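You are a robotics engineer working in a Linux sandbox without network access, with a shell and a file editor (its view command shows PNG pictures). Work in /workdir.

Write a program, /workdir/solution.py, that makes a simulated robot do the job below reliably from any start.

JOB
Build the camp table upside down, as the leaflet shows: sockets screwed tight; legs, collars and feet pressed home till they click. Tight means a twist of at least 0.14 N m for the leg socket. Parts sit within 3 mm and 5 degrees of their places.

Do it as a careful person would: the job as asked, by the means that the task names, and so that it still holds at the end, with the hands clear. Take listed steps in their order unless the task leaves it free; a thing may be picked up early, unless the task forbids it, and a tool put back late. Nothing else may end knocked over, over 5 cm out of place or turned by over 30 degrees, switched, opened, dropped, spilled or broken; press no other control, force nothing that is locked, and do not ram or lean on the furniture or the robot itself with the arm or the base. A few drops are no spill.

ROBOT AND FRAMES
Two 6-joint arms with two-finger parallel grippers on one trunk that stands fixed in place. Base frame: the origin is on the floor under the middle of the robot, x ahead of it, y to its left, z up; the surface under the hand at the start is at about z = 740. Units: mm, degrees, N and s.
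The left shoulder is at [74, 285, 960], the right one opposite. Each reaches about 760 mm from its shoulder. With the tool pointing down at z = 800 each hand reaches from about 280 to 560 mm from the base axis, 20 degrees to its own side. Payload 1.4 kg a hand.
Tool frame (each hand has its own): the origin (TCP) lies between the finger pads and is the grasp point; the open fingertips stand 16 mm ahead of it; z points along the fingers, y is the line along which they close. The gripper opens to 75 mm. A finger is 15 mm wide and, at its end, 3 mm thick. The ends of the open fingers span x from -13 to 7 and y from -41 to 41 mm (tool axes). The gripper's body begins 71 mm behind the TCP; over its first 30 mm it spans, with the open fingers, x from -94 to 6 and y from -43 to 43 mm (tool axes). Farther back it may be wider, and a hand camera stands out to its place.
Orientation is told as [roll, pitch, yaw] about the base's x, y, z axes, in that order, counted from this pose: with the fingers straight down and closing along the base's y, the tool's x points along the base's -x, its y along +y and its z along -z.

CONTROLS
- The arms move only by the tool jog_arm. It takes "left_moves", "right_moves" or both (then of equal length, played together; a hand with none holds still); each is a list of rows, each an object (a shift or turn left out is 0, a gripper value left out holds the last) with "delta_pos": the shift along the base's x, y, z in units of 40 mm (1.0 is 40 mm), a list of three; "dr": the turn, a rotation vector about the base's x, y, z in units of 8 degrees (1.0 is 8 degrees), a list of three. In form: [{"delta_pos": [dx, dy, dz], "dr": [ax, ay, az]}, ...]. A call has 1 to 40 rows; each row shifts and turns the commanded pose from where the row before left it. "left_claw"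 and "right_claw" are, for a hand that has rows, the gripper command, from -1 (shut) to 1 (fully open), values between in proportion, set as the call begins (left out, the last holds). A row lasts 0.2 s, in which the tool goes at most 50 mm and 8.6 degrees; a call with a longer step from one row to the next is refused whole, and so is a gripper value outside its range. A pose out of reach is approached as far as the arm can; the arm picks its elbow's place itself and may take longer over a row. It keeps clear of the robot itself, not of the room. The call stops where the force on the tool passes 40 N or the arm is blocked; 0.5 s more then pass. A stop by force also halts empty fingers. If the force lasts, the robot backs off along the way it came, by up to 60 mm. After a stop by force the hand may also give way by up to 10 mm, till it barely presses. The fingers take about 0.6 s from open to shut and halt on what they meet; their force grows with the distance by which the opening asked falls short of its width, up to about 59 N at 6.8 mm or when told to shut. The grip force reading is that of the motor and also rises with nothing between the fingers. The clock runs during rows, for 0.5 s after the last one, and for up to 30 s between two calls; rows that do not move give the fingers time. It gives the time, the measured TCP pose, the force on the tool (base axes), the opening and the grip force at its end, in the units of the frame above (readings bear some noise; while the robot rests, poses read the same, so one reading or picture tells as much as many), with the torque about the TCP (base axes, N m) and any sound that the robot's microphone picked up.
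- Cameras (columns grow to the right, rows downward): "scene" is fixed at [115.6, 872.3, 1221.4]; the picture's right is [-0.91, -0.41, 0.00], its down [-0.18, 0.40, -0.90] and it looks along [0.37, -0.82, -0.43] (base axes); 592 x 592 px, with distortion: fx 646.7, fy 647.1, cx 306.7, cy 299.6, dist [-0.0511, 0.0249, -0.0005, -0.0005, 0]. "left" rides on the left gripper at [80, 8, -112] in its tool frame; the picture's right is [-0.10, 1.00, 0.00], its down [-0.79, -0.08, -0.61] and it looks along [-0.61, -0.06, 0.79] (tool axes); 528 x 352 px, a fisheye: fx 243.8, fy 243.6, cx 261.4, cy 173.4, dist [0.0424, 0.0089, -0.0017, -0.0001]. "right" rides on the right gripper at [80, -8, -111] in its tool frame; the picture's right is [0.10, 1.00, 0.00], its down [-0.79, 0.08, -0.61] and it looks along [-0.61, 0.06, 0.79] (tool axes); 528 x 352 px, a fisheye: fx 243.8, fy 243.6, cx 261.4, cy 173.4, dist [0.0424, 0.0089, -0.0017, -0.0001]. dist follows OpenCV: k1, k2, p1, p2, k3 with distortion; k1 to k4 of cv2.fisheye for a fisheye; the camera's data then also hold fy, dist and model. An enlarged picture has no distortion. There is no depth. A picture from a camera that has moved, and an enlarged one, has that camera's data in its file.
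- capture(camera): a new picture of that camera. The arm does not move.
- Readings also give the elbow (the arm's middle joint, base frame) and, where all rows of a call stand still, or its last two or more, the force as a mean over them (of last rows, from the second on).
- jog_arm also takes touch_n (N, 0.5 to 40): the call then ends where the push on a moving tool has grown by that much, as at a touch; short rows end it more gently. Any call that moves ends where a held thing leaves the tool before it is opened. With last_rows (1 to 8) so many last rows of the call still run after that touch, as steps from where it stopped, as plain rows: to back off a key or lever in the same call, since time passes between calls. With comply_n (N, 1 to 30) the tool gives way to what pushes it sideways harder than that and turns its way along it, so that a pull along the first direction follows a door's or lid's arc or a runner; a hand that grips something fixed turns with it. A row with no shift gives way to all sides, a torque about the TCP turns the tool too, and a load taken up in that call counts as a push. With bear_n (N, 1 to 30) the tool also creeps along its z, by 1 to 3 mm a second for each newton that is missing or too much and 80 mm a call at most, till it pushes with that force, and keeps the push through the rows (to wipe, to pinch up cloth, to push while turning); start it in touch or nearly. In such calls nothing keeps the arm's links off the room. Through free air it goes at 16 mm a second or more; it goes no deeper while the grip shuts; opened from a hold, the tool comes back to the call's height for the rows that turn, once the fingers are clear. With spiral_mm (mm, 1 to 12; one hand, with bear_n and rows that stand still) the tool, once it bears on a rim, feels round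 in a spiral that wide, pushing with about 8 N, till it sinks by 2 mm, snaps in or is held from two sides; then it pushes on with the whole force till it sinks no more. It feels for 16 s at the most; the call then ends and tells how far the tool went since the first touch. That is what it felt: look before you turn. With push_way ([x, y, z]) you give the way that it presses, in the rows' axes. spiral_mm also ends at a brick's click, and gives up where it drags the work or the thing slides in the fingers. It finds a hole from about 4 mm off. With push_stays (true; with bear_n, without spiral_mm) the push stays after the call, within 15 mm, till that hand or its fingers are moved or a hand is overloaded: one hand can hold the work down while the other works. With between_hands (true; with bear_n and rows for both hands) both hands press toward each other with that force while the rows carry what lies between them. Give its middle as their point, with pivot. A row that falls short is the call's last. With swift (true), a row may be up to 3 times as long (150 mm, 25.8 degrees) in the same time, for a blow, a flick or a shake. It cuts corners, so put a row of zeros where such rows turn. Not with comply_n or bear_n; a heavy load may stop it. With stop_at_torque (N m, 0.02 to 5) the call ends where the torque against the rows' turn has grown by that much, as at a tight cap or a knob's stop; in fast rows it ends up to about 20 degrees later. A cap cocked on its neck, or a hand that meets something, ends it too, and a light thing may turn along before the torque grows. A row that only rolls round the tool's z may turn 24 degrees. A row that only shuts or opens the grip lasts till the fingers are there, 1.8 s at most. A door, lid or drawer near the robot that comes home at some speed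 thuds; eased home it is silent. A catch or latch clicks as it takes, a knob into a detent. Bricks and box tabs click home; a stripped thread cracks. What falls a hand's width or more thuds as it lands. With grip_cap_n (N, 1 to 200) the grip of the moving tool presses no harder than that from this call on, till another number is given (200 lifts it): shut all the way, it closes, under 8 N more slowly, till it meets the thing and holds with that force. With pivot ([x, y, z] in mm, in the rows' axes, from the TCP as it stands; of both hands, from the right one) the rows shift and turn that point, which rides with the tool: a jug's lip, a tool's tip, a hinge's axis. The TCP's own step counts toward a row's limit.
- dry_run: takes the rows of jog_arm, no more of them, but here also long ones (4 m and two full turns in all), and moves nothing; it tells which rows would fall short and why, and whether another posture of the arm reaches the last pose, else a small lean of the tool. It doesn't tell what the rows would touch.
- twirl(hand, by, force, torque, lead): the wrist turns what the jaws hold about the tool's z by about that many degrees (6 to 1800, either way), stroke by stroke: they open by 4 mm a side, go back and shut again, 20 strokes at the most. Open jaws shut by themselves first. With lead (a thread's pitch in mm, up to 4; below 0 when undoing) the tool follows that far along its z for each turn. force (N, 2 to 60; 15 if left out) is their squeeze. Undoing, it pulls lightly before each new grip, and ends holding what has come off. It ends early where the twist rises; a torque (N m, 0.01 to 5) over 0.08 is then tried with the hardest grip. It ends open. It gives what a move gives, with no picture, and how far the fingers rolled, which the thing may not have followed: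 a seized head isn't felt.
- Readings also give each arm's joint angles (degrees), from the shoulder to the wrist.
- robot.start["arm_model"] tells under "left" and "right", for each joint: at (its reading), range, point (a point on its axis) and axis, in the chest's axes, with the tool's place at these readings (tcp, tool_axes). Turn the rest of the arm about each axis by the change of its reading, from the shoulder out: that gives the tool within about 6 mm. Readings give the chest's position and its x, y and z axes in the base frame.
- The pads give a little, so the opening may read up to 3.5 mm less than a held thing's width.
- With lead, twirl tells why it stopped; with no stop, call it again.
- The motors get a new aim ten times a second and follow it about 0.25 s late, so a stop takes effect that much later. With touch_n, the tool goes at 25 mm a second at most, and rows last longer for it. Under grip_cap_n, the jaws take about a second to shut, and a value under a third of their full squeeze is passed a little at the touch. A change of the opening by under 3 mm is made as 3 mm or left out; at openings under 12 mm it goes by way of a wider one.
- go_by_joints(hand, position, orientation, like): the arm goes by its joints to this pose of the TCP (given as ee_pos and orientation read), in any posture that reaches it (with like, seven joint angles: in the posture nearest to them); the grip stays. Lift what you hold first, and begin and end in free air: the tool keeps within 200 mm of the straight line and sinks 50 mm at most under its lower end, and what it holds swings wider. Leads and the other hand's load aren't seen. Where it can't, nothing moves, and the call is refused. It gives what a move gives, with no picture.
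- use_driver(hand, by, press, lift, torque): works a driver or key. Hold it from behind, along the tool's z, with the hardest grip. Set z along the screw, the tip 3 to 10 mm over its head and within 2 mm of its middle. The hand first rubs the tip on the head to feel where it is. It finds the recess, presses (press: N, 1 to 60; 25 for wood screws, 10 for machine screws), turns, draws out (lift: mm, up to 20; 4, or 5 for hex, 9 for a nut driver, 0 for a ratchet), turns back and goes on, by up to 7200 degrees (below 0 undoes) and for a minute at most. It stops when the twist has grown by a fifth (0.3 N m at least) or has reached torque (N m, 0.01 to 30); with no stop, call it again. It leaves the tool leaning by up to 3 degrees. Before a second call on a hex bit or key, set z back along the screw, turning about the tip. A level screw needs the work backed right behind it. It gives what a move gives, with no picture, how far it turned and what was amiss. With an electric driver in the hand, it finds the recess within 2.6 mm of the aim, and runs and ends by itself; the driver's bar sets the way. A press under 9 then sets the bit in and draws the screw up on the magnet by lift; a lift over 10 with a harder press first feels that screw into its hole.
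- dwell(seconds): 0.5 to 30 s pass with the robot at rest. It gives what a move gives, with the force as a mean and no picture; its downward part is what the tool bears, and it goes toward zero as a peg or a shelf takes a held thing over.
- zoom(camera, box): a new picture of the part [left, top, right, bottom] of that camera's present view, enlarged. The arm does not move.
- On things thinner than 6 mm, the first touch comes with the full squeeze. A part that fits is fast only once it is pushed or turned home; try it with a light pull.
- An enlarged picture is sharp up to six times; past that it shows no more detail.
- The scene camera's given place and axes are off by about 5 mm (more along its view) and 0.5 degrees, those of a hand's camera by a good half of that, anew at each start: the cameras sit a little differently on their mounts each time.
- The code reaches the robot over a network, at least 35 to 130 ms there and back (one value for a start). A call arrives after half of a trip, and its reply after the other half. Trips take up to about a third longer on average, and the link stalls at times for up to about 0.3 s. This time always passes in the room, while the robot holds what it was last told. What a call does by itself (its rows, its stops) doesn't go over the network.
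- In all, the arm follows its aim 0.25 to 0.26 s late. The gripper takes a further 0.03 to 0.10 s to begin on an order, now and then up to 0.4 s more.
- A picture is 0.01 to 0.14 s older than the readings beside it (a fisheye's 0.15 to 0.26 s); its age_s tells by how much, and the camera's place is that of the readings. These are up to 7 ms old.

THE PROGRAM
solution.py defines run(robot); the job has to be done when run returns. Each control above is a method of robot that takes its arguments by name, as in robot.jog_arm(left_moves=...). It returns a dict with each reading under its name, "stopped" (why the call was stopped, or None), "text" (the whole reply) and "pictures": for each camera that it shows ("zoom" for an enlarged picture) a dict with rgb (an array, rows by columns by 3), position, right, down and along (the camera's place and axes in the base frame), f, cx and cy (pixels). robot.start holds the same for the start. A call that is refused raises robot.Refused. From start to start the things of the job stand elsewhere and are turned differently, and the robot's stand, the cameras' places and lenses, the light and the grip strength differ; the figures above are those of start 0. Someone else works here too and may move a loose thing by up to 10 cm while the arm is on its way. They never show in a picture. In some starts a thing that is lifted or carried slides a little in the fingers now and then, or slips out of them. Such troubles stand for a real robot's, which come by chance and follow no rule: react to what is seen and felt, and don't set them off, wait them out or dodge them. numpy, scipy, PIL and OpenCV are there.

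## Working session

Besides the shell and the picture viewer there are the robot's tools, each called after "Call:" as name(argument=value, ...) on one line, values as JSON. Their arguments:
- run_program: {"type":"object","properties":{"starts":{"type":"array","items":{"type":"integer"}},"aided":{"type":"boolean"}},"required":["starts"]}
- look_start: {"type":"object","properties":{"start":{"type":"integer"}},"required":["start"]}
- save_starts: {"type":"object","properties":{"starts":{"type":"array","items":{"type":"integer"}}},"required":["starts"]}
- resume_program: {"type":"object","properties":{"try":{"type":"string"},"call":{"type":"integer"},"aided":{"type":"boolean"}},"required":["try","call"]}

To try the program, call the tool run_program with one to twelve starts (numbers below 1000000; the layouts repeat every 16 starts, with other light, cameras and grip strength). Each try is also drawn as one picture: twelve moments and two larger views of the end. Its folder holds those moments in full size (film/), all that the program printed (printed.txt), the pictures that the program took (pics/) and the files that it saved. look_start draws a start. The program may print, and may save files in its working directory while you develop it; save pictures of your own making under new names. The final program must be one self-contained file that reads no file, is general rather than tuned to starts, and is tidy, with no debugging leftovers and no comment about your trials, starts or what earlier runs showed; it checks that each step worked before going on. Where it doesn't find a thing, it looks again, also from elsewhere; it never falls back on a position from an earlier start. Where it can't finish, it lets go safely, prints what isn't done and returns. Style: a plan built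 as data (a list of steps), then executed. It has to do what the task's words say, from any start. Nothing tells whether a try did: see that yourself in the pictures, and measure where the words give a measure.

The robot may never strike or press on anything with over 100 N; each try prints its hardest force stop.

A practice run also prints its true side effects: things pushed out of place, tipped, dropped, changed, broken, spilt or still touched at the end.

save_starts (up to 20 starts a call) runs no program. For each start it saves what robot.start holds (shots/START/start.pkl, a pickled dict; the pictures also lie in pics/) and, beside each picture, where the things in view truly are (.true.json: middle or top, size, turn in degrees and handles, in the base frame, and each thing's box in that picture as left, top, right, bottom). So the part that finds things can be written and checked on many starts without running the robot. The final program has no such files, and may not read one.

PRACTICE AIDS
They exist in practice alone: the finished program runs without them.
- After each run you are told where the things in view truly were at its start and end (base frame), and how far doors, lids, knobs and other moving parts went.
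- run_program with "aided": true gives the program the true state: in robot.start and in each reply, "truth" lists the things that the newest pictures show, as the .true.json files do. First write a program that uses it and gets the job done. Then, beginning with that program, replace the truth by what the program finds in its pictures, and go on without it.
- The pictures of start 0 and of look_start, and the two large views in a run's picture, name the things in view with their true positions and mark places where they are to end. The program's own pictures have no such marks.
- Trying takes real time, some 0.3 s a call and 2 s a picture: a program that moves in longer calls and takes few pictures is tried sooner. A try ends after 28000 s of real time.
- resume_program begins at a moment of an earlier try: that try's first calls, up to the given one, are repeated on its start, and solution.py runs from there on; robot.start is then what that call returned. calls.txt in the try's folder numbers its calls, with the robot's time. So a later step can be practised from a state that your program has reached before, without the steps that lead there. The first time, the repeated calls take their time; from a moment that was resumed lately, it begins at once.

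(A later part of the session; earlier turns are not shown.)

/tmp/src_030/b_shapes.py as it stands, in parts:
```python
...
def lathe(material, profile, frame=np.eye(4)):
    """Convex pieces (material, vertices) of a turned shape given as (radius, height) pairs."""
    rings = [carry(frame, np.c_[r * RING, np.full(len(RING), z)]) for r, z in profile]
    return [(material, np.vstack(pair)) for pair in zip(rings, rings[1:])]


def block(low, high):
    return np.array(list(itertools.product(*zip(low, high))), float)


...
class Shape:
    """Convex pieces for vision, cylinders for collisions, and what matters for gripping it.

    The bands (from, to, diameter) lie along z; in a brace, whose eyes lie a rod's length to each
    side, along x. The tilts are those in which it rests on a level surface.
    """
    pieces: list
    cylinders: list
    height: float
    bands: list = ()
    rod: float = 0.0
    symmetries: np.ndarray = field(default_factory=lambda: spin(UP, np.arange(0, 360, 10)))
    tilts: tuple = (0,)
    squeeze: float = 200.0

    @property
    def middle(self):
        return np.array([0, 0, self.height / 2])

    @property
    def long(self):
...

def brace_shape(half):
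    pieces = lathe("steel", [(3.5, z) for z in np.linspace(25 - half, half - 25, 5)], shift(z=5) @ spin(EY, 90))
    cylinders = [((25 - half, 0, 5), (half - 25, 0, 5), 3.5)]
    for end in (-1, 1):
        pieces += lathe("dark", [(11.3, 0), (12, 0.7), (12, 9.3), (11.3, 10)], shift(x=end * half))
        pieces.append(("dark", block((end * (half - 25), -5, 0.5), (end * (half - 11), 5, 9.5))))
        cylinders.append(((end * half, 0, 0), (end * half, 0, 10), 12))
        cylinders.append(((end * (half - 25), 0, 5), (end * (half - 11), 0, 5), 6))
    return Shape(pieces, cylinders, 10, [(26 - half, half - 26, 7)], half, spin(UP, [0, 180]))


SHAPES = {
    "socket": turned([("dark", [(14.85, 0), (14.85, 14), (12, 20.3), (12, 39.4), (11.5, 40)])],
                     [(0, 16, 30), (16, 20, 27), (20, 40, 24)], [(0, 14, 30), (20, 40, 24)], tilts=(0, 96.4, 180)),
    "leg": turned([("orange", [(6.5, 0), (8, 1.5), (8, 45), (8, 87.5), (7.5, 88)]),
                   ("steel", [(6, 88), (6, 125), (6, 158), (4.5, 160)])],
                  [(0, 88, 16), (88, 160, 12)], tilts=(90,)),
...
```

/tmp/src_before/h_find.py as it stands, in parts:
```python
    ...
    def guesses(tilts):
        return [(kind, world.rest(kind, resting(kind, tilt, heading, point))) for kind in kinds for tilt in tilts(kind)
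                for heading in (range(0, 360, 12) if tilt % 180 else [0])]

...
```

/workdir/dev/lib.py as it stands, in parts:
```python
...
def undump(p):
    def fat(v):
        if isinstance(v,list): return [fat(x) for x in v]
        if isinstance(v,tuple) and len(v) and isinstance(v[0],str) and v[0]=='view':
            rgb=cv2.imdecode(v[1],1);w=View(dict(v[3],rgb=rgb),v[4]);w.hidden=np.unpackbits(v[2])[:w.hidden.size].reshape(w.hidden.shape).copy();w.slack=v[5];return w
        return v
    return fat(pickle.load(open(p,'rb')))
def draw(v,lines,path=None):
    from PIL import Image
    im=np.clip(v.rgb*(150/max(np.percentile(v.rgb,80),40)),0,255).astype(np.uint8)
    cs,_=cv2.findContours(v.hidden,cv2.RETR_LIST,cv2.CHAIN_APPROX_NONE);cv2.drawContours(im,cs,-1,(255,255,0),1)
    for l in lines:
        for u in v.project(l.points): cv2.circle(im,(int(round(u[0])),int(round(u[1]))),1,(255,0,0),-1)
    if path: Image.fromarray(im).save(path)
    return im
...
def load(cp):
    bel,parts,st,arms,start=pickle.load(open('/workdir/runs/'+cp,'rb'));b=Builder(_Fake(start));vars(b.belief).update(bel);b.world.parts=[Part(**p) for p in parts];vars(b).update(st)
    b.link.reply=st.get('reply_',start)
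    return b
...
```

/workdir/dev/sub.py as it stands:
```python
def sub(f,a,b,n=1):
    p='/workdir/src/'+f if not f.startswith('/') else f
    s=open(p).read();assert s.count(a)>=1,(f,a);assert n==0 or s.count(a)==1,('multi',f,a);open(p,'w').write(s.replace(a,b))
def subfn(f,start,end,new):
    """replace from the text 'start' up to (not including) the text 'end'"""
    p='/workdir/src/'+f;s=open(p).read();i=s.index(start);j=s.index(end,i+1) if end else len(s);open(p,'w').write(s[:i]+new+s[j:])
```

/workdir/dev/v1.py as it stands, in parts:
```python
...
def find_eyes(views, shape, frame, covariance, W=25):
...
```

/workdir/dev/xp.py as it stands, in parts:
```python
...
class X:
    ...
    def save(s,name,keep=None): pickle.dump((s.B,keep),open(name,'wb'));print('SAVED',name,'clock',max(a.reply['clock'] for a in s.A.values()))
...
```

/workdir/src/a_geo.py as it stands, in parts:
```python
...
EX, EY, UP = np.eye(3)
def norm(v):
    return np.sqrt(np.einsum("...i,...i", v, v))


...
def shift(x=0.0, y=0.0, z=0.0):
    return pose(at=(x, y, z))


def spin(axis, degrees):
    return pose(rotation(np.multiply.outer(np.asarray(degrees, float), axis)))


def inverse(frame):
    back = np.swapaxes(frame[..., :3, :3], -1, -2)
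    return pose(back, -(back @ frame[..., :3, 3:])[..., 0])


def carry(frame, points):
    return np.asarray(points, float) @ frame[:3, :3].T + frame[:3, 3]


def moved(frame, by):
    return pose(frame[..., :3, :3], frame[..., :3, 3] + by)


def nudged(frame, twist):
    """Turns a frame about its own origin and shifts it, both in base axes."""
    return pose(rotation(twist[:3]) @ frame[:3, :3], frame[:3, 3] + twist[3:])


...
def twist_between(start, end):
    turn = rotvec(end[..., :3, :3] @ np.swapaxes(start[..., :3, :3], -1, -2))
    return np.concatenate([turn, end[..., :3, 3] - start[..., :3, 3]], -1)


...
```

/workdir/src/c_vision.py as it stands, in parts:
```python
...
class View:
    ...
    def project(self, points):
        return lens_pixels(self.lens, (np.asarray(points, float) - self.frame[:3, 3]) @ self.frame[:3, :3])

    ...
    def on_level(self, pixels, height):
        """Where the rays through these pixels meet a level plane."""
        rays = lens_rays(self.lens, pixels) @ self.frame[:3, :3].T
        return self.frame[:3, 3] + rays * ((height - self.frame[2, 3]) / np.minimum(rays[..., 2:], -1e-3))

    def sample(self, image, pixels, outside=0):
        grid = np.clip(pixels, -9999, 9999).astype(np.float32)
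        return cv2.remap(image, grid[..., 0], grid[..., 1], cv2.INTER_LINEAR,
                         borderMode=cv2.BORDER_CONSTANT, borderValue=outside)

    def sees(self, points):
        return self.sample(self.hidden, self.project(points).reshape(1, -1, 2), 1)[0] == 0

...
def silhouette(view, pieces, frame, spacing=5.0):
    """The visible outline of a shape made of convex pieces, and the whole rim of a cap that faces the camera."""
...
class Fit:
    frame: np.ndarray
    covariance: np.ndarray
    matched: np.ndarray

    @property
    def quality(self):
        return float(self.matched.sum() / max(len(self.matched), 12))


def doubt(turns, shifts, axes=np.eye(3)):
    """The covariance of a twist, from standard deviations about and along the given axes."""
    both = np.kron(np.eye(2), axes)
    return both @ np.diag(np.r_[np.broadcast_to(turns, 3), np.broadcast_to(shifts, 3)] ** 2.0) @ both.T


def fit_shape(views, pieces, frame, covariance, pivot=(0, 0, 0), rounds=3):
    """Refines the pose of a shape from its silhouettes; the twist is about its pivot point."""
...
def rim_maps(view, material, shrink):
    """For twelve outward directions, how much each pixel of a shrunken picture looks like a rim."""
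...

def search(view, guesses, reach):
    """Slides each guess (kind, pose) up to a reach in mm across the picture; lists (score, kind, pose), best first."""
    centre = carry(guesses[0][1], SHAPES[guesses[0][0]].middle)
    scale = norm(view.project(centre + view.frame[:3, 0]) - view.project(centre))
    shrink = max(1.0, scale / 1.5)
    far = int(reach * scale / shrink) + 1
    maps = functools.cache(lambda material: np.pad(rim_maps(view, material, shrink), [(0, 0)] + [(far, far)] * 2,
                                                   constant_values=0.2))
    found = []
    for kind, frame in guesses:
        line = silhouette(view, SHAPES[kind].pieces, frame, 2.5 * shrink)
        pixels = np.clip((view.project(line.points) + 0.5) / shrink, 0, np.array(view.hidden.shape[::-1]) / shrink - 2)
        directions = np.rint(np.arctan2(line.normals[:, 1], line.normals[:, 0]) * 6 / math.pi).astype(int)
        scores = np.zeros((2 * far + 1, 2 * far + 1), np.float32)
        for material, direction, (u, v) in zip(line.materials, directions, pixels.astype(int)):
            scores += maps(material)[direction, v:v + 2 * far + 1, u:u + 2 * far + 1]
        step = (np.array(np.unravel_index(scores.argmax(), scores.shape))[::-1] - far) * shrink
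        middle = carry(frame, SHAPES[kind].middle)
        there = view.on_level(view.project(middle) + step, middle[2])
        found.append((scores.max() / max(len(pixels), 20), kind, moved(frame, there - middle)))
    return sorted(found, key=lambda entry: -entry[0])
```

```bash
cd /workdir; cat > dev/v2.py <<'EOF'
exec(open('/workdir/dev/v1.py').read().split("if __name__")[0])
from PIL import Image
groups=collections.OrderedDict()
for f in sorted(glob.glob(f'/workdir/runs/{sys.argv[1]}*/dump/*gauge_{sys.argv[2]}brace.pkl'),key=lambda f:(f.split('/')[3],int(f.split('/')[-1].split('_')[1]))):
    groups.setdefault((f.split('/')[3],f.split('/')[-1][:4]),[]).append(f)
for key,fs in groups.items():
    views,kind,frame,cov,pivot=undump(fs[0]);shape=SHAPES[kind]
    if len(views)<3: continue
    _,old,_,new=pickle.load(open(f'/tmp/g_{key[0][-2:]}_{key[1]}.pkl','rb'))
    C=doubt([4,4,2.5],[3,3,3],frame[:3,:3])
    g=find_eyes(views,shape,frame,C)
    eo=fit_shape(views,shape.pieces[4:],g,doubt([4,1,1],2,frame[:3,:3]),rounds=3)
    E=np.outer([-1,1],EX)*shape.rod
    sd=[]
    for e in carry(eo.frame,E)-eo.frame[:3,3]:
        J=np.c_[np.radians(np.cross(np.eye(3),e)).T,np.eye(3)][:2];sd.append(np.sqrt(np.linalg.eigvalsh(J@eo.covariance@J.T)[-1]))
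    d=carry(eo.frame,E)-carry(old,E);d2=carry(eo.frame,E)-carry(new,E)
    print(key[0][-2:],key[1],len(views),f'q {eo.quality:.2f} n {len(eo.matched)}','sd',np.round(sd,1),'old',norm(d[:,:2]).round(1),'new',norm(d2[:,:2]).round(1),'tw',twist_between(np.eye(4),inverse(frame)@eo.frame).round(1),flush=True)
    ims=[cv2.resize(draw(v,[silhouette(v,shape.pieces[4:],eo.frame)]),(396,396)) for v in views[:4]]
    Image.fromarray(np.hstack(ims+[ims[0]*0]*(4-len(ims)))).save(f'/tmp/e_{key[0][-2:]}_{key[1]}.png')
EOF
OMP_NUM_THREADS=1 python dev/v2.py 030 long; grep -A16 "gauge left <long\|gauge right <long" /dev/null; for s in 45 46 47 49 51 53 54 55; do echo -n "$s: "; awk '/perform long brace/{on=1} /perform short brace/{on=0} on&&/ seek \[/&&!/\. seek/{n=0;st=$1} on&&/\. seek/{n++} on&&st&&/= (True|False)/{printf "%s %d %s; ",st,n,$NF; st=""}' runs/030_start$s/out.txt; echo; done
```

```text
45 0782 4 q 0.92 n 329 sd [0.3 0.3] old [0.3 0.3] new [0.2 0.2] tw [ 3.  -0.1 -0.1 -0.9 -0.7  1.5]
45 0828 4 q 0.96 n 342 sd [0.2 0.4] old [0.1 0.1] new [0.1 0.1] tw [ 0.8 -2.6  0.3  1.5 -0.8 -3.4]
45 0853 4 q 0.93 n 350 sd [0.3 0.4] old [0.  0.1] new [0.1 0.1] tw [-0.4 -1.6  0.2 -1.2  0.3 -1.1]
46 0755 4 q 0.84 n 322 sd [0.3 0.3] old [3.8 7. ] new [0.5 0.1] tw [-6.3  0.9 -0.1 -4.   1.6 -9.1]
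46 0784 4 q 0.95 n 254 sd [0.4 0.4] old [7.8 0.1] new [0.5 0.3] tw [-1.4  0.1  0.9  1.   5.3 -4.2]
46 0813 4 q 0.95 n 304 sd [0.3 0.3] old [7.2 0.2] new [3.  0.3] tw [-4.1  1.6 -1.4  0.4  6.8 -4.6]
46 0868 4 q 0.41 n 344 sd [0.3 0.4] old [4.2 6.6] new [2.7 2.2] tw [ 5.8 -1.6  0.3 -1.3  4.3 -4.9]
46 0872 6 q 0.40 n 450 sd [0.2 0.2] old [1.3 3. ] new [0.9 1. ] tw [-6.1 -2.1 -0.   1.5  2.9 -5.6]
46 0876 8 q 0.34 n 598 sd [0.2 0.2] old [1.9 2.1] new [0.2 1.3] tw [ 4.5 -2.  -0.5  0.4  0.9 -2.5]
47 0770 3 q 0.70 n 273 sd [0.4 0.4] old [2.1 4.4] new [1.9 4.2] tw [ 5.1  0.1 -0.8  0.1 -0.   3.3]
47 0816 3 q 0.85 n 203 sd [0.5 1.2] old [1.1 3. ] new [1.  2.7] tw [-0.1 -4.8 -0.6 -0.  -1.6 -1.2]
49 0791 4 q 0.88 n 282 sd [0.2 0.2] old [0.2 0.1] new [0.2 0.3] tw [ 2.2  2.3 -0.5 -2.7 -0.4 -2.8]
49 0839 3 q 0.68 n 208 sd [0.5 0.6] old [1.4 1.8] new [0.1 0.7] tw [ 1.5 -3.7  0.5  3.2  0.   0.9]
51 0801 4 q 0.96 n 322 sd [0.3 0.4] old [8.2 0.2] new [0.1 0.1] tw [ 3.4 -0.2 -0.5  0.1  0.3 -0.9]
51 0827 4 q 0.95 n 247 sd [0.4 0.4] old [5.2 0. ] new [4.9 0.1] tw [ 2.6  2.8 -0.8  2.7  5.   0.9]
51 0854 4 q 0.95 n 323 sd [0.3 0.3] old [7.3 0.1] new [0.  0.2] tw [ 0.8  0.9 -0.3 -2.4  2.9 -1.3]
51 0908 4 q 0.45 n 280 sd [0.4 0.4] old [0.3 0.9] new [0.4 0.4] tw [ 6.5 -3.  -1.   3.  -0.2 -0.1]
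51 0926 4 q 0.49 n 354 sd [0.3 0.4] old [0.1 0.2] new [0.1 0.2] tw [ 4.6  0.4  0.2 -0.4  3.6 -0.1]
51 0949 4 q 0.49 n 347 sd [0.3 0.4] old [0.2 0.7] new [0.2 1.3] tw [ 6.3  0.7 -0.3  0.3  0.2  0.9]
51 0993 4 q 0.90 n 302 sd [0.4 0.3] old [0.  0.1] new [0.1 0.1] tw [-3.1  2.7 -2.  -3.1 -0.7 -3. ]
51 1040 3 q 0.78 n 241 sd [1.2 0.2] old [3.5 0.2] new [2.7 0.1] tw [ 0.1  0.  -0.7  1.   0.9 -0.7]
53 1024 4 q 0.86 n 397 sd [0.3 0.3] old [7.3 0.4] new [0.2 0.4] tw [-9.   1.3  0.8 -1.7  0.7 -5.4]
53 1028 6 q 0.82 n 525 sd [0.2 0.2] old [4.3 0.1] new [0.  0.3] tw [-8.6  1.3  0.8 -1.7  0.9 -5.7]
53 1032 8 q 0.76 n 647 sd [0.1 0.1] old [0.3 0.3] new [0.2 0.3] tw [-8.6  1.3  0.9 -1.6  0.9 -6.2]
53 1082 4 q 0.79 n 375 sd [0.2 0.2] old [0.1 0.2] new [0.1 0.1] tw [ 0.4  0.5 -0.2  1.7 -0.4  1.5]
54 0773 4 q 0.98 n 251 sd [0.4 0.4] old [0.2 0.1] new [0.2 0.1] tw [ 2.9 -0.4 -1.2  0.4 -0.3 -2.1]
54 0817 3 q 0.87 n 218 sd [0.5 0.7] old [0.4 0.8] new [1.  1.4] tw [-2.3 -1.5 -1.  -0.4 -1.1 -0.3]
55 0871 4 q 0.94 n 306 sd [0.3 0.3] old [0.1 0. ] new [0.1 0. ] tw [-0.1  0.4 -0.   0.5 -0.3 -1.2]
55 0914 4 q 0.94 n 259 sd [0.5 0.5] old [0.2 0.1] new [0.2 0.3] tw [ 0.2 -0.  -0.8  0.7 -0.5  0.8]
45: [783 5 True; [829 13 False; [855 6 True; 
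46: [760 13 False; [788 13 False; [816 13 False; 
47: [774 3 True; [817 4 True; 
49: [796 5 True; [840 5 True; 
51: [806 10 True; [831 13 False; [856 13 True; [909 3 True; [929 9 True; [951 4 True; [998 6 True; [1041 10 True; 
53: [1033 6 True; [1083 10 True; 
54: [776 4 True; [819 9 True; 
55: [874 4 True; [918 6 True; 
```

```bash
cd /tmp; python -c "
from PIL import Image;import numpy as np
Image.fromarray(np.vstack([np.array(Image.open(f'/tmp/e_{k}.png')) for k in ('46_0868','51_0926','47_0770','49_0839')])).save('/tmp/a.png')"
```

```text
(no output)
```

View /tmp/a.png

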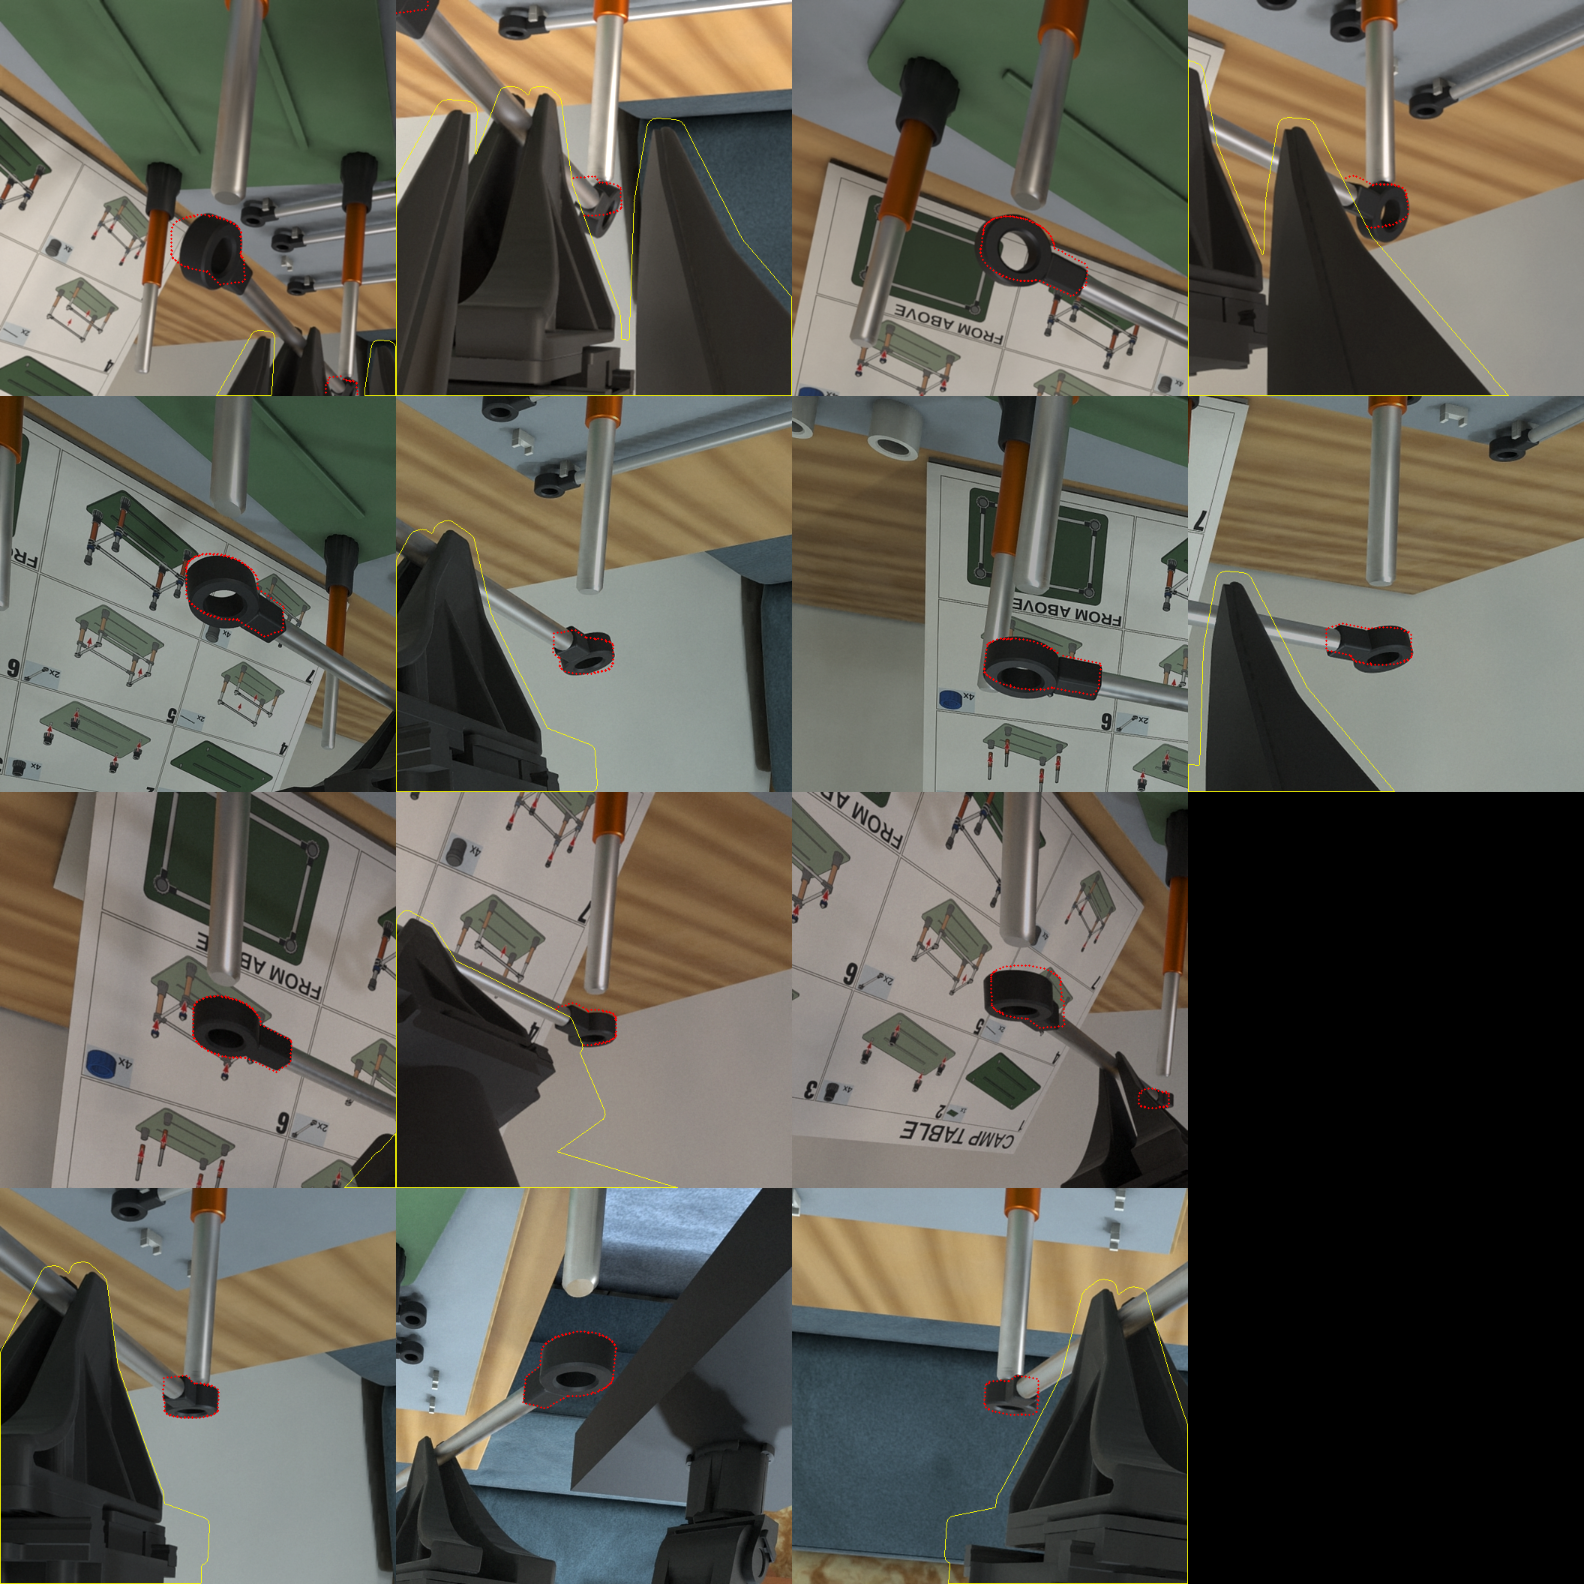

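```bash
cd /workdir; cat dev/sub.py; cat > /tmp/ed.py <<'EOF'
exec(open('/workdir/dev/sub.py').read())
subfn('b_shapes.py','def brace_shape(half):','SHAPES = {','''def brace_shape(half):
    rod = lathe("steel", [(3.5, z) for z in np.linspace(25 - half, half - 25, 5)], shift(z=5) @ spin(EY, 90))
    cylinders, eyes = [((25 - half, 0, 5), (half - 25, 0, 5), 3.5)], []
    for end in (-1, 1):
        ring = lathe("dark", [(11.3, 0), (12, 0.7), (12, 9.3), (11.3, 10)], shift(x=end * half))
        eyes.append(ring + [("dark", block((end * (half - 25), -5, 0.5), (end * (half - 11), 5, 9.5)))])
        cylinders.append(((end * half, 0, 0), (end * half, 0, 10), 12))
        cylinders.append(((end * (half - 25), 0, 5), (end * (half - 11), 0, 5), 6))
    return Shape(sum(eyes, rod), cylinders, 10, [(26 - half, half - 26, 7)], half, eyes, spin(UP, [0, 180]))


''')
sub('b_shapes.py','''    rod: float = 0.0
''','''    rod: float = 0.0
    eyes: list = ()
''')
sub('b_shapes.py','''    @property
    def vertices(self):''','''    @property
    def openings(self):
        """The middles of the openings that go on first."""
        return np.outer([-1, 1] if self.rod else [0], self.rod * EX)

    @property
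    def vertices(self):''')
s=open('/workdir/src/c_vision.py').read()
s=s[:s.index('def search(view, guesses, reach):')]+'''class Slider:
    """Scores outlines near a point for being slid across a picture, up to a reach in mm."""

    def __init__(self, view, point, reach):
        scale = norm(view.project(point + view.frame[:3, 0]) - view.project(point))
        self.view, self.shrink = view, max(1.0, scale / 1.5)
        self.far = int(reach * scale / self.shrink) + 1
        self.maps = functools.cache(lambda material: np.pad(rim_maps(view, material, self.shrink),
                                                            [(0, 0)] + [(self.far, self.far)] * 2, constant_values=0.2))

    def scores(self, pieces, frame):
        view, shrink, size = self.view, self.shrink, 2 * self.far + 1
        line = silhouette(view, pieces, frame, 2.5 * shrink)
        pixels = np.clip((view.project(line.points) + 0.5) / shrink, 0, np.array(view.hidden.shape[::-1]) / shrink - 2)
        directions = np.rint(np.arctan2(line.normals[:, 1], line.normals[:, 0]) * 6 / math.pi).astype(int)
        scores = np.zeros((size, size), np.float32)
        for material, direction, (u, v) in zip(line.materials, directions, pixels.astype(int)):
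            scores += self.maps(material)[direction, v:v + size, u:u + size]
        return scores / max(len(pixels), 20)


def search(view, guesses, reach):
    """Slides each guess (kind, pose) up to a reach in mm across the picture; lists (score, kind, pose), best first."""
    slider, found = Slider(view, carry(guesses[0][1], SHAPES[guesses[0][0]].middle), reach), []
    for kind, frame in guesses:
        scores, middle = slider.scores(SHAPES[kind].pieces, frame), carry(frame, SHAPES[kind].middle)
        step = (np.array(np.unravel_index(scores.argmax(), scores.shape))[::-1] - slider.far) * slider.shrink
        found.append((scores.max(), kind, moved(frame, view.on_level(view.project(middle) + step, middle[2]) - middle)))
    return sorted(found, key=lambda entry: -entry[0])


def fit_eyes(views, shape, frame):
    """Fits a brace by its eyes, after a wide search: it may have rolled and swung in the fingers."""
    ends = carry(frame, shape.openings + shape.middle)
    sights = [(Slider(view, end, 30), end, pieces) for view in views for end, pieces in zip(ends, shape.eyes)
              if view.sees(end + block((-9,) * 3, (9,) * 3)).any()]
    rolled = {roll: frame @ shift(*shape.middle) @ spin(EX, roll) @ shift(*-shape.middle) for roll in range(-84, 85, 12)}
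    tables = {roll: [slider.scores(pieces, rolled[roll]) for slider, _, pieces in sights] for roll in rolled}
    roll = max(rolled, key=lambda roll: sum(scores.max() for scores in tables[roll]) - 0.012 * math.sqrt(abs(roll)))
    rng, mean, spread = np.random.default_rng(0), np.zeros(6), doubt([0.1, 4.5, 2.5], 3, frame[:3, :3])
    weight = np.linalg.inv(spread)
    for _ in range(4):
        twists = rng.multivariate_normal(mean, spread, 5000)
        merit = -0.02 * np.sum(twists @ weight * twists, -1)
        for (slider, end, _), scores in zip(sights, tables[roll]):
            view, there = slider.view, end + twists[:, 3:] + np.cross(np.radians(twists[:, :3]), end - frame[:3, 3])
            merit += view.sample(scores, (view.project(there) - view.project(end))[None] / slider.shrink + slider.far)[0]
        elite = twists[np.argsort(-merit)[:30]]
        mean, spread = elite.mean(0), 1.5 * np.cov(elite.T) + 0.02 * spread
    start = nudged(rolled[roll], elite[0])
    return fit_shape(views, sum(shape.eyes, []), start, doubt([5, 1.5, 1.5], 2, start[:3, :3]), shape.middle)
'''
open('/workdir/src/c_vision.py','w').write(s)
EOF
python /tmp/ed.py; cat > dev/v3.py <<'EOF'
exec(open('/workdir/dev/lib.py').read())
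import sys,time,collections
from PIL import Image
groups=collections.OrderedDict()
for f in sorted(glob.glob(f'/workdir/runs/{sys.argv[1]}*/dump/*gauge_{sys.argv[2]}brace.pkl'),key=lambda f:(f.split('/')[3],int(f.split('/')[-1].split('_')[1]))):
    groups.setdefault((f.split('/')[3],f.split('/')[-1][:4]),[]).append(f)
Q=[]
for key,fs in groups.items():
    views,kind,frame,cov,pivot=undump(fs[0]);shape=SHAPES[kind]
    if len(views)<int(sys.argv[3]): continue
    t=time.process_time();eo=fit_eyes(views,shape,frame);t=time.process_time()-t
    sd=[]
    for e in carry(eo.frame,shape.openings)-eo.frame[:3,3]:
        J=np.c_[np.radians(np.cross(np.eye(3),e)).T,np.eye(3)][:2];sd.append(np.sqrt(np.linalg.eigvalsh(J@eo.covariance@J.T)[-1]))
    Q.append(eo.quality)
    print(key[0][-2:],key[1],len(views),f'q {eo.quality:.2f} n {len(eo.matched)}','sd',np.round(sd,1),'tw',twist_between(np.eye(4),inverse(frame)@eo.frame).round(1),f'{t:.1f}s',flush=True)
    ims=[cv2.resize(draw(v,[silhouette(v,shape.pieces[4:],eo.frame)]),(396,396)) for v in views[:4]]
    Image.fromarray(np.hstack(ims+[ims[0]*0]*(4-len(ims)))).save(f'/tmp/e_{key[0][-2:]}_{key[1]}.png')
print(np.mean(Q))
EOF
(OMP_NUM_THREADS=1 python dev/v3.py 030 long 3 > /tmp/l.txt &  OMP_NUM_THREADS=1 python dev/v3.py 030 short 2 > /tmp/s.txt; wait); cat /tmp/l.txt /tmp/s.txt
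```

```text
def sub(f,a,b,n=1):
    p='/workdir/src/'+f if not f.startswith('/') else f
    s=open(p).read();assert s.count(a)>=1,(f,a);assert n==0 or s.count(a)==1,('multi',f,a);open(p,'w').write(s.replace(a,b))
def subfn(f,start,end,new):
    """replace from the text 'start' up to (not including) the text 'end'"""
    p='/workdir/src/'+f;s=open(p).read();i=s.index(start);j=s.index(end,i+1) if end else len(s);open(p,'w').write(s[:i]+new+s[j:])
45 0782 4 q 0.92 n 329 sd [0.3 0.3] tw [ 3.  -0.  -0.1 -0.9 -0.7  1.5] 4.1s
45 0828 4 q 0.96 n 340 sd [0.2 0.4] tw [ 0.8 -2.6  0.3  1.5 -0.8 -3.4] 0.7s
45 0853 4 q 0.93 n 350 sd [0.2 0.4] tw [-0.4 -1.6  0.2 -1.2  0.3 -1.1] 1.6s
46 0755 4 q 0.86 n 317 sd [0.3 0.3] tw [-6.4  1.  -0.  -4.1  1.7 -9.2] 1.8s
46 0784 4 q 0.95 n 254 sd [0.4 0.4] tw [-1.4  0.1  0.9  1.   5.3 -4.2] 0.9s
46 0813 4 q 0.95 n 302 sd [0.3 0.3] tw [-4.1  1.6 -1.4  0.5  6.7 -4.5] 2.8s
46 0868 4 q 0.89 n 396 sd [0.2 0.3] tw [67.7 -1.1  1.1  1.1  5.   2.6] 2.6s
46 0872 6 q 0.89 n 477 sd [0.2 0.2] tw [67.  -1.3  1.3  1.1  5.2  2.3] 5.3s
46 0876 8 q 0.90 n 719 sd [0.1 0.1] tw [67.2 -1.   1.1  0.8  5.4  2. ] 4.7s
47 0770 3 q 0.71 n 271 sd [0.4 0.4] tw [ 6.   0.4 -0.2 -1.8  2.6  2.5] 2.8s
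47 0816 3 q 0.84 n 209 sd [0.5 1.2] tw [-0.  -4.8 -0.6 -0.1 -1.6 -1.3] 0.7s
49 0791 4 q 0.87 n 283 sd [0.2 0.2] tw [ 2.2  2.4 -0.5 -2.7 -0.4 -3.1] 0.7s
49 0839 3 q 0.67 n 212 sd [0.5 0.6] tw [ 1.5 -3.7  0.5  3.2 -0.   0.8] 0.8s
51 0801 4 q 0.96 n 319 sd [0.3 0.4] tw [ 3.3 -0.2 -0.5  0.1  0.3 -0.9] 1.0s
51 0827 4 q 0.94 n 250 sd [0.4 0.4] tw [ 2.7  2.8 -0.8  2.8  5.   1. ] 1.3s
51 0854 4 q 0.95 n 331 sd [0.3 0.3] tw [ 0.9  0.9 -0.3 -2.4  2.9 -1.3] 1.3s
51 0908 4 q 0.96 n 352 sd [0.3 0.3] tw [24.7 -3.2 -0.5  3.1  0.8  1.5] 0.8s
51 0926 4 q 0.95 n 420 sd [0.2 0.4] tw [20.6  0.1  0.1 -0.2  4.5  1.1] 0.7s
51 0949 4 q 0.95 n 424 sd [0.2 0.3] tw [20.8  0.6 -0.2  0.2  1.7  2.1] 0.8s
51 0993 4 q 0.97 n 298 sd [0.4 0.3] tw [-3.   2.6 -2.  -3.1 -0.7 -2.4] 0.7s
51 1040 3 q 0.78 n 244 sd [1.3 0.2] tw [ 0.1 -0.  -0.6  1.   0.7 -0.7] 0.5s
53 1024 4 q 0.80 n 399 sd [0.3 0.3] tw [-9.2  1.3  0.8 -1.5  0.8 -5.4] 2.1s
53 1028 6 q 0.82 n 524 sd [0.2 0.2] tw [-8.8  1.3  0.8 -1.7  0.9 -5.7] 2.5s
53 1032 8 q 0.80 n 658 sd [0.1 0.1] tw [-9.   1.3  0.9 -1.6  0.9 -6. ] 2.1s
53 1082 4 q 0.77 n 377 sd [0.2 0.2] tw [ 0.4  0.5 -0.3  1.7 -0.5  1.5] 2.3s
54 0773 4 q 0.98 n 251 sd [0.4 0.4] tw [ 2.9 -0.4 -1.2  0.4 -0.3 -2.1] 1.3s
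54 0817 3 q 0.87 n 217 sd [0.5 0.6] tw [-2.2 -1.5 -1.  -0.5 -1.  -0.4] 0.8s
55 0871 4 q 0.94 n 307 sd [0.3 0.3] tw [-0.1  0.4 -0.   0.5 -0.3 -1.2] 1.3s
55 0914 4 q 0.94 n 258 sd [0.5 0.5] tw [ 0.1 -0.  -0.8  0.7 -0.5  0.8] 2.0s
0.8870577968440336
45 0893 2 q 0.93 n 197 sd [1.4 0.9] tw [ 3.6  2.1 -0.4 -1.1 -1.8 -3.4] 0.3s
45 0897 4 q 0.93 n 447 sd [0.3 0.3] tw [ 3.9  2.1 -0.5 -0.8 -1.4 -2.8] 0.5s
45 0936 2 q 0.92 n 179 sd [1.4 0.5] tw [-0.2  2.7  0.5  0.2 -1.5 -4.7] 0.3s
45 0940 4 q 0.82 n 345 sd [0.3 0.3] tw [ 0.2  2.8  0.   0.3 -0.6 -4.6] 0.6s
47 0855 2 q 0.89 n 190 sd [1.4 0.5] tw [ 2.7  0.5 -0.2  0.1 -1.9 -0.4] 0.3s
47 0859 4 q 0.79 n 428 sd [0.4 0.3] tw [ 3.7  0.5 -0.6 -0.2 -1.2 -0.4] 0.6s
47 0902 2 q 0.95 n 174 sd [1.5 0.6] tw [-0.2  0.4  0.6 -0.3 -0.8 -1. ] 0.3s
47 0906 4 q 0.84 n 333 sd [0.3 0.3] tw [-0.5  0.1  0.1  0.1  0.1 -1.6] 0.6s
49 0878 2 q 0.94 n 228 sd [1.4 0.5] tw [ 0.8  0.3  0.3  0.3 -0.8 -1.1] 0.3s
49 0882 4 q 0.86 n 346 sd [0.4 0.3] tw [ 0.8  0.1  0.1  0.3 -0.4 -1.3] 0.8s
49 0921 2 q 0.93 n 186 sd [1.5 0.6] tw [ 0.5  0.2  0.3  1.1 -0.  -1.6] 0.4s
49 0925 4 q 0.94 n 325 sd [0.5 0.3] tw [ 0.1  0.2  0.1  0.9 -0.3 -1.7] 1.6s
51 1086 2 q 0.94 n 192 sd [1.4 0.9] tw [ 3.7  0.1 -0.5  0.4 -0.7 -0.7] 0.5s
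51 1090 4 q 0.93 n 434 sd [0.3 0.3] tw [ 4.1  0.3 -0.6  0.6 -0.3 -1. ] 1.8s
51 1135 2 q 0.97 n 219 sd [1.4 0.4] tw [ 0.7  2.3  0.5  0.4 -1.2 -3.9] 0.6s
51 1139 4 q 0.93 n 350 sd [0.4 0.3] tw [ 0.3  2.3  0.2  0.5 -1.1 -3.9] 1.7s
53 1129 2 q 0.94 n 217 sd [0.8 1.1] tw [ 0.8 -1.7 -0.3  1.7  0.2 -4.1] 0.4s
53 1133 4 q 0.95 n 412 sd [0.5 0.3] tw [ 0.6 -1.5  0.2  2.1  0.2 -4.4] 1.3s
53 1173 2 q 0.86 n 179 sd [1.  1.3] tw [ 0.7  0.5 -0.1  0.3  0.8 -0. ] 0.5s
53 1177 4 q 0.84 n 320 sd [0.5 0.5] tw [ 0.4  0.2 -1.  -0.   1.5 -1. ] 1.1s
54 0864 2 q 0.90 n 208 sd [1.4 0.8] tw [ 2.6 -0.3 -0.6  0.2 -1.3  0.4] 0.5s
54 0868 4 q 0.91 n 450 sd [0.3 0.3] tw [ 3.3 -0.4 -0.7  1.  -0.6  0.1] 0.7s
54 0910 2 q 0.96 n 176 sd [1.5 0.6] tw [-0.5  0.7  0.6  0.2 -0.8 -1.6] 0.4s
54 0914 4 q 0.90 n 337 sd [0.5 0.3] tw [-0.1  0.4  0.3  0.7  0.3 -1.4] 0.7s
55 0981 2 q 0.90 n 236 sd [1.1 1. ] tw [-1.9 -0.1 -0.6  0.6 -1.1 -1.3] 0.7s
55 0985 4 q 0.90 n 442 sd [0.2 0.2] tw [-2.1 -0.  -0.5  0.1 -1.5 -1. ] 1.3s
55 1033 2 q 0.96 n 172 sd [1.5 0.8] tw [ 0.3  0.4  0.4  0.3 -1.7 -1.1] 0.5s
55 1037 4 q 0.97 n 360 sd [0.3 0.3] tw [ 1.   0.1 -0.2  1.4 -0.7 -1.6] 1.1s
0.9114179050672283
```

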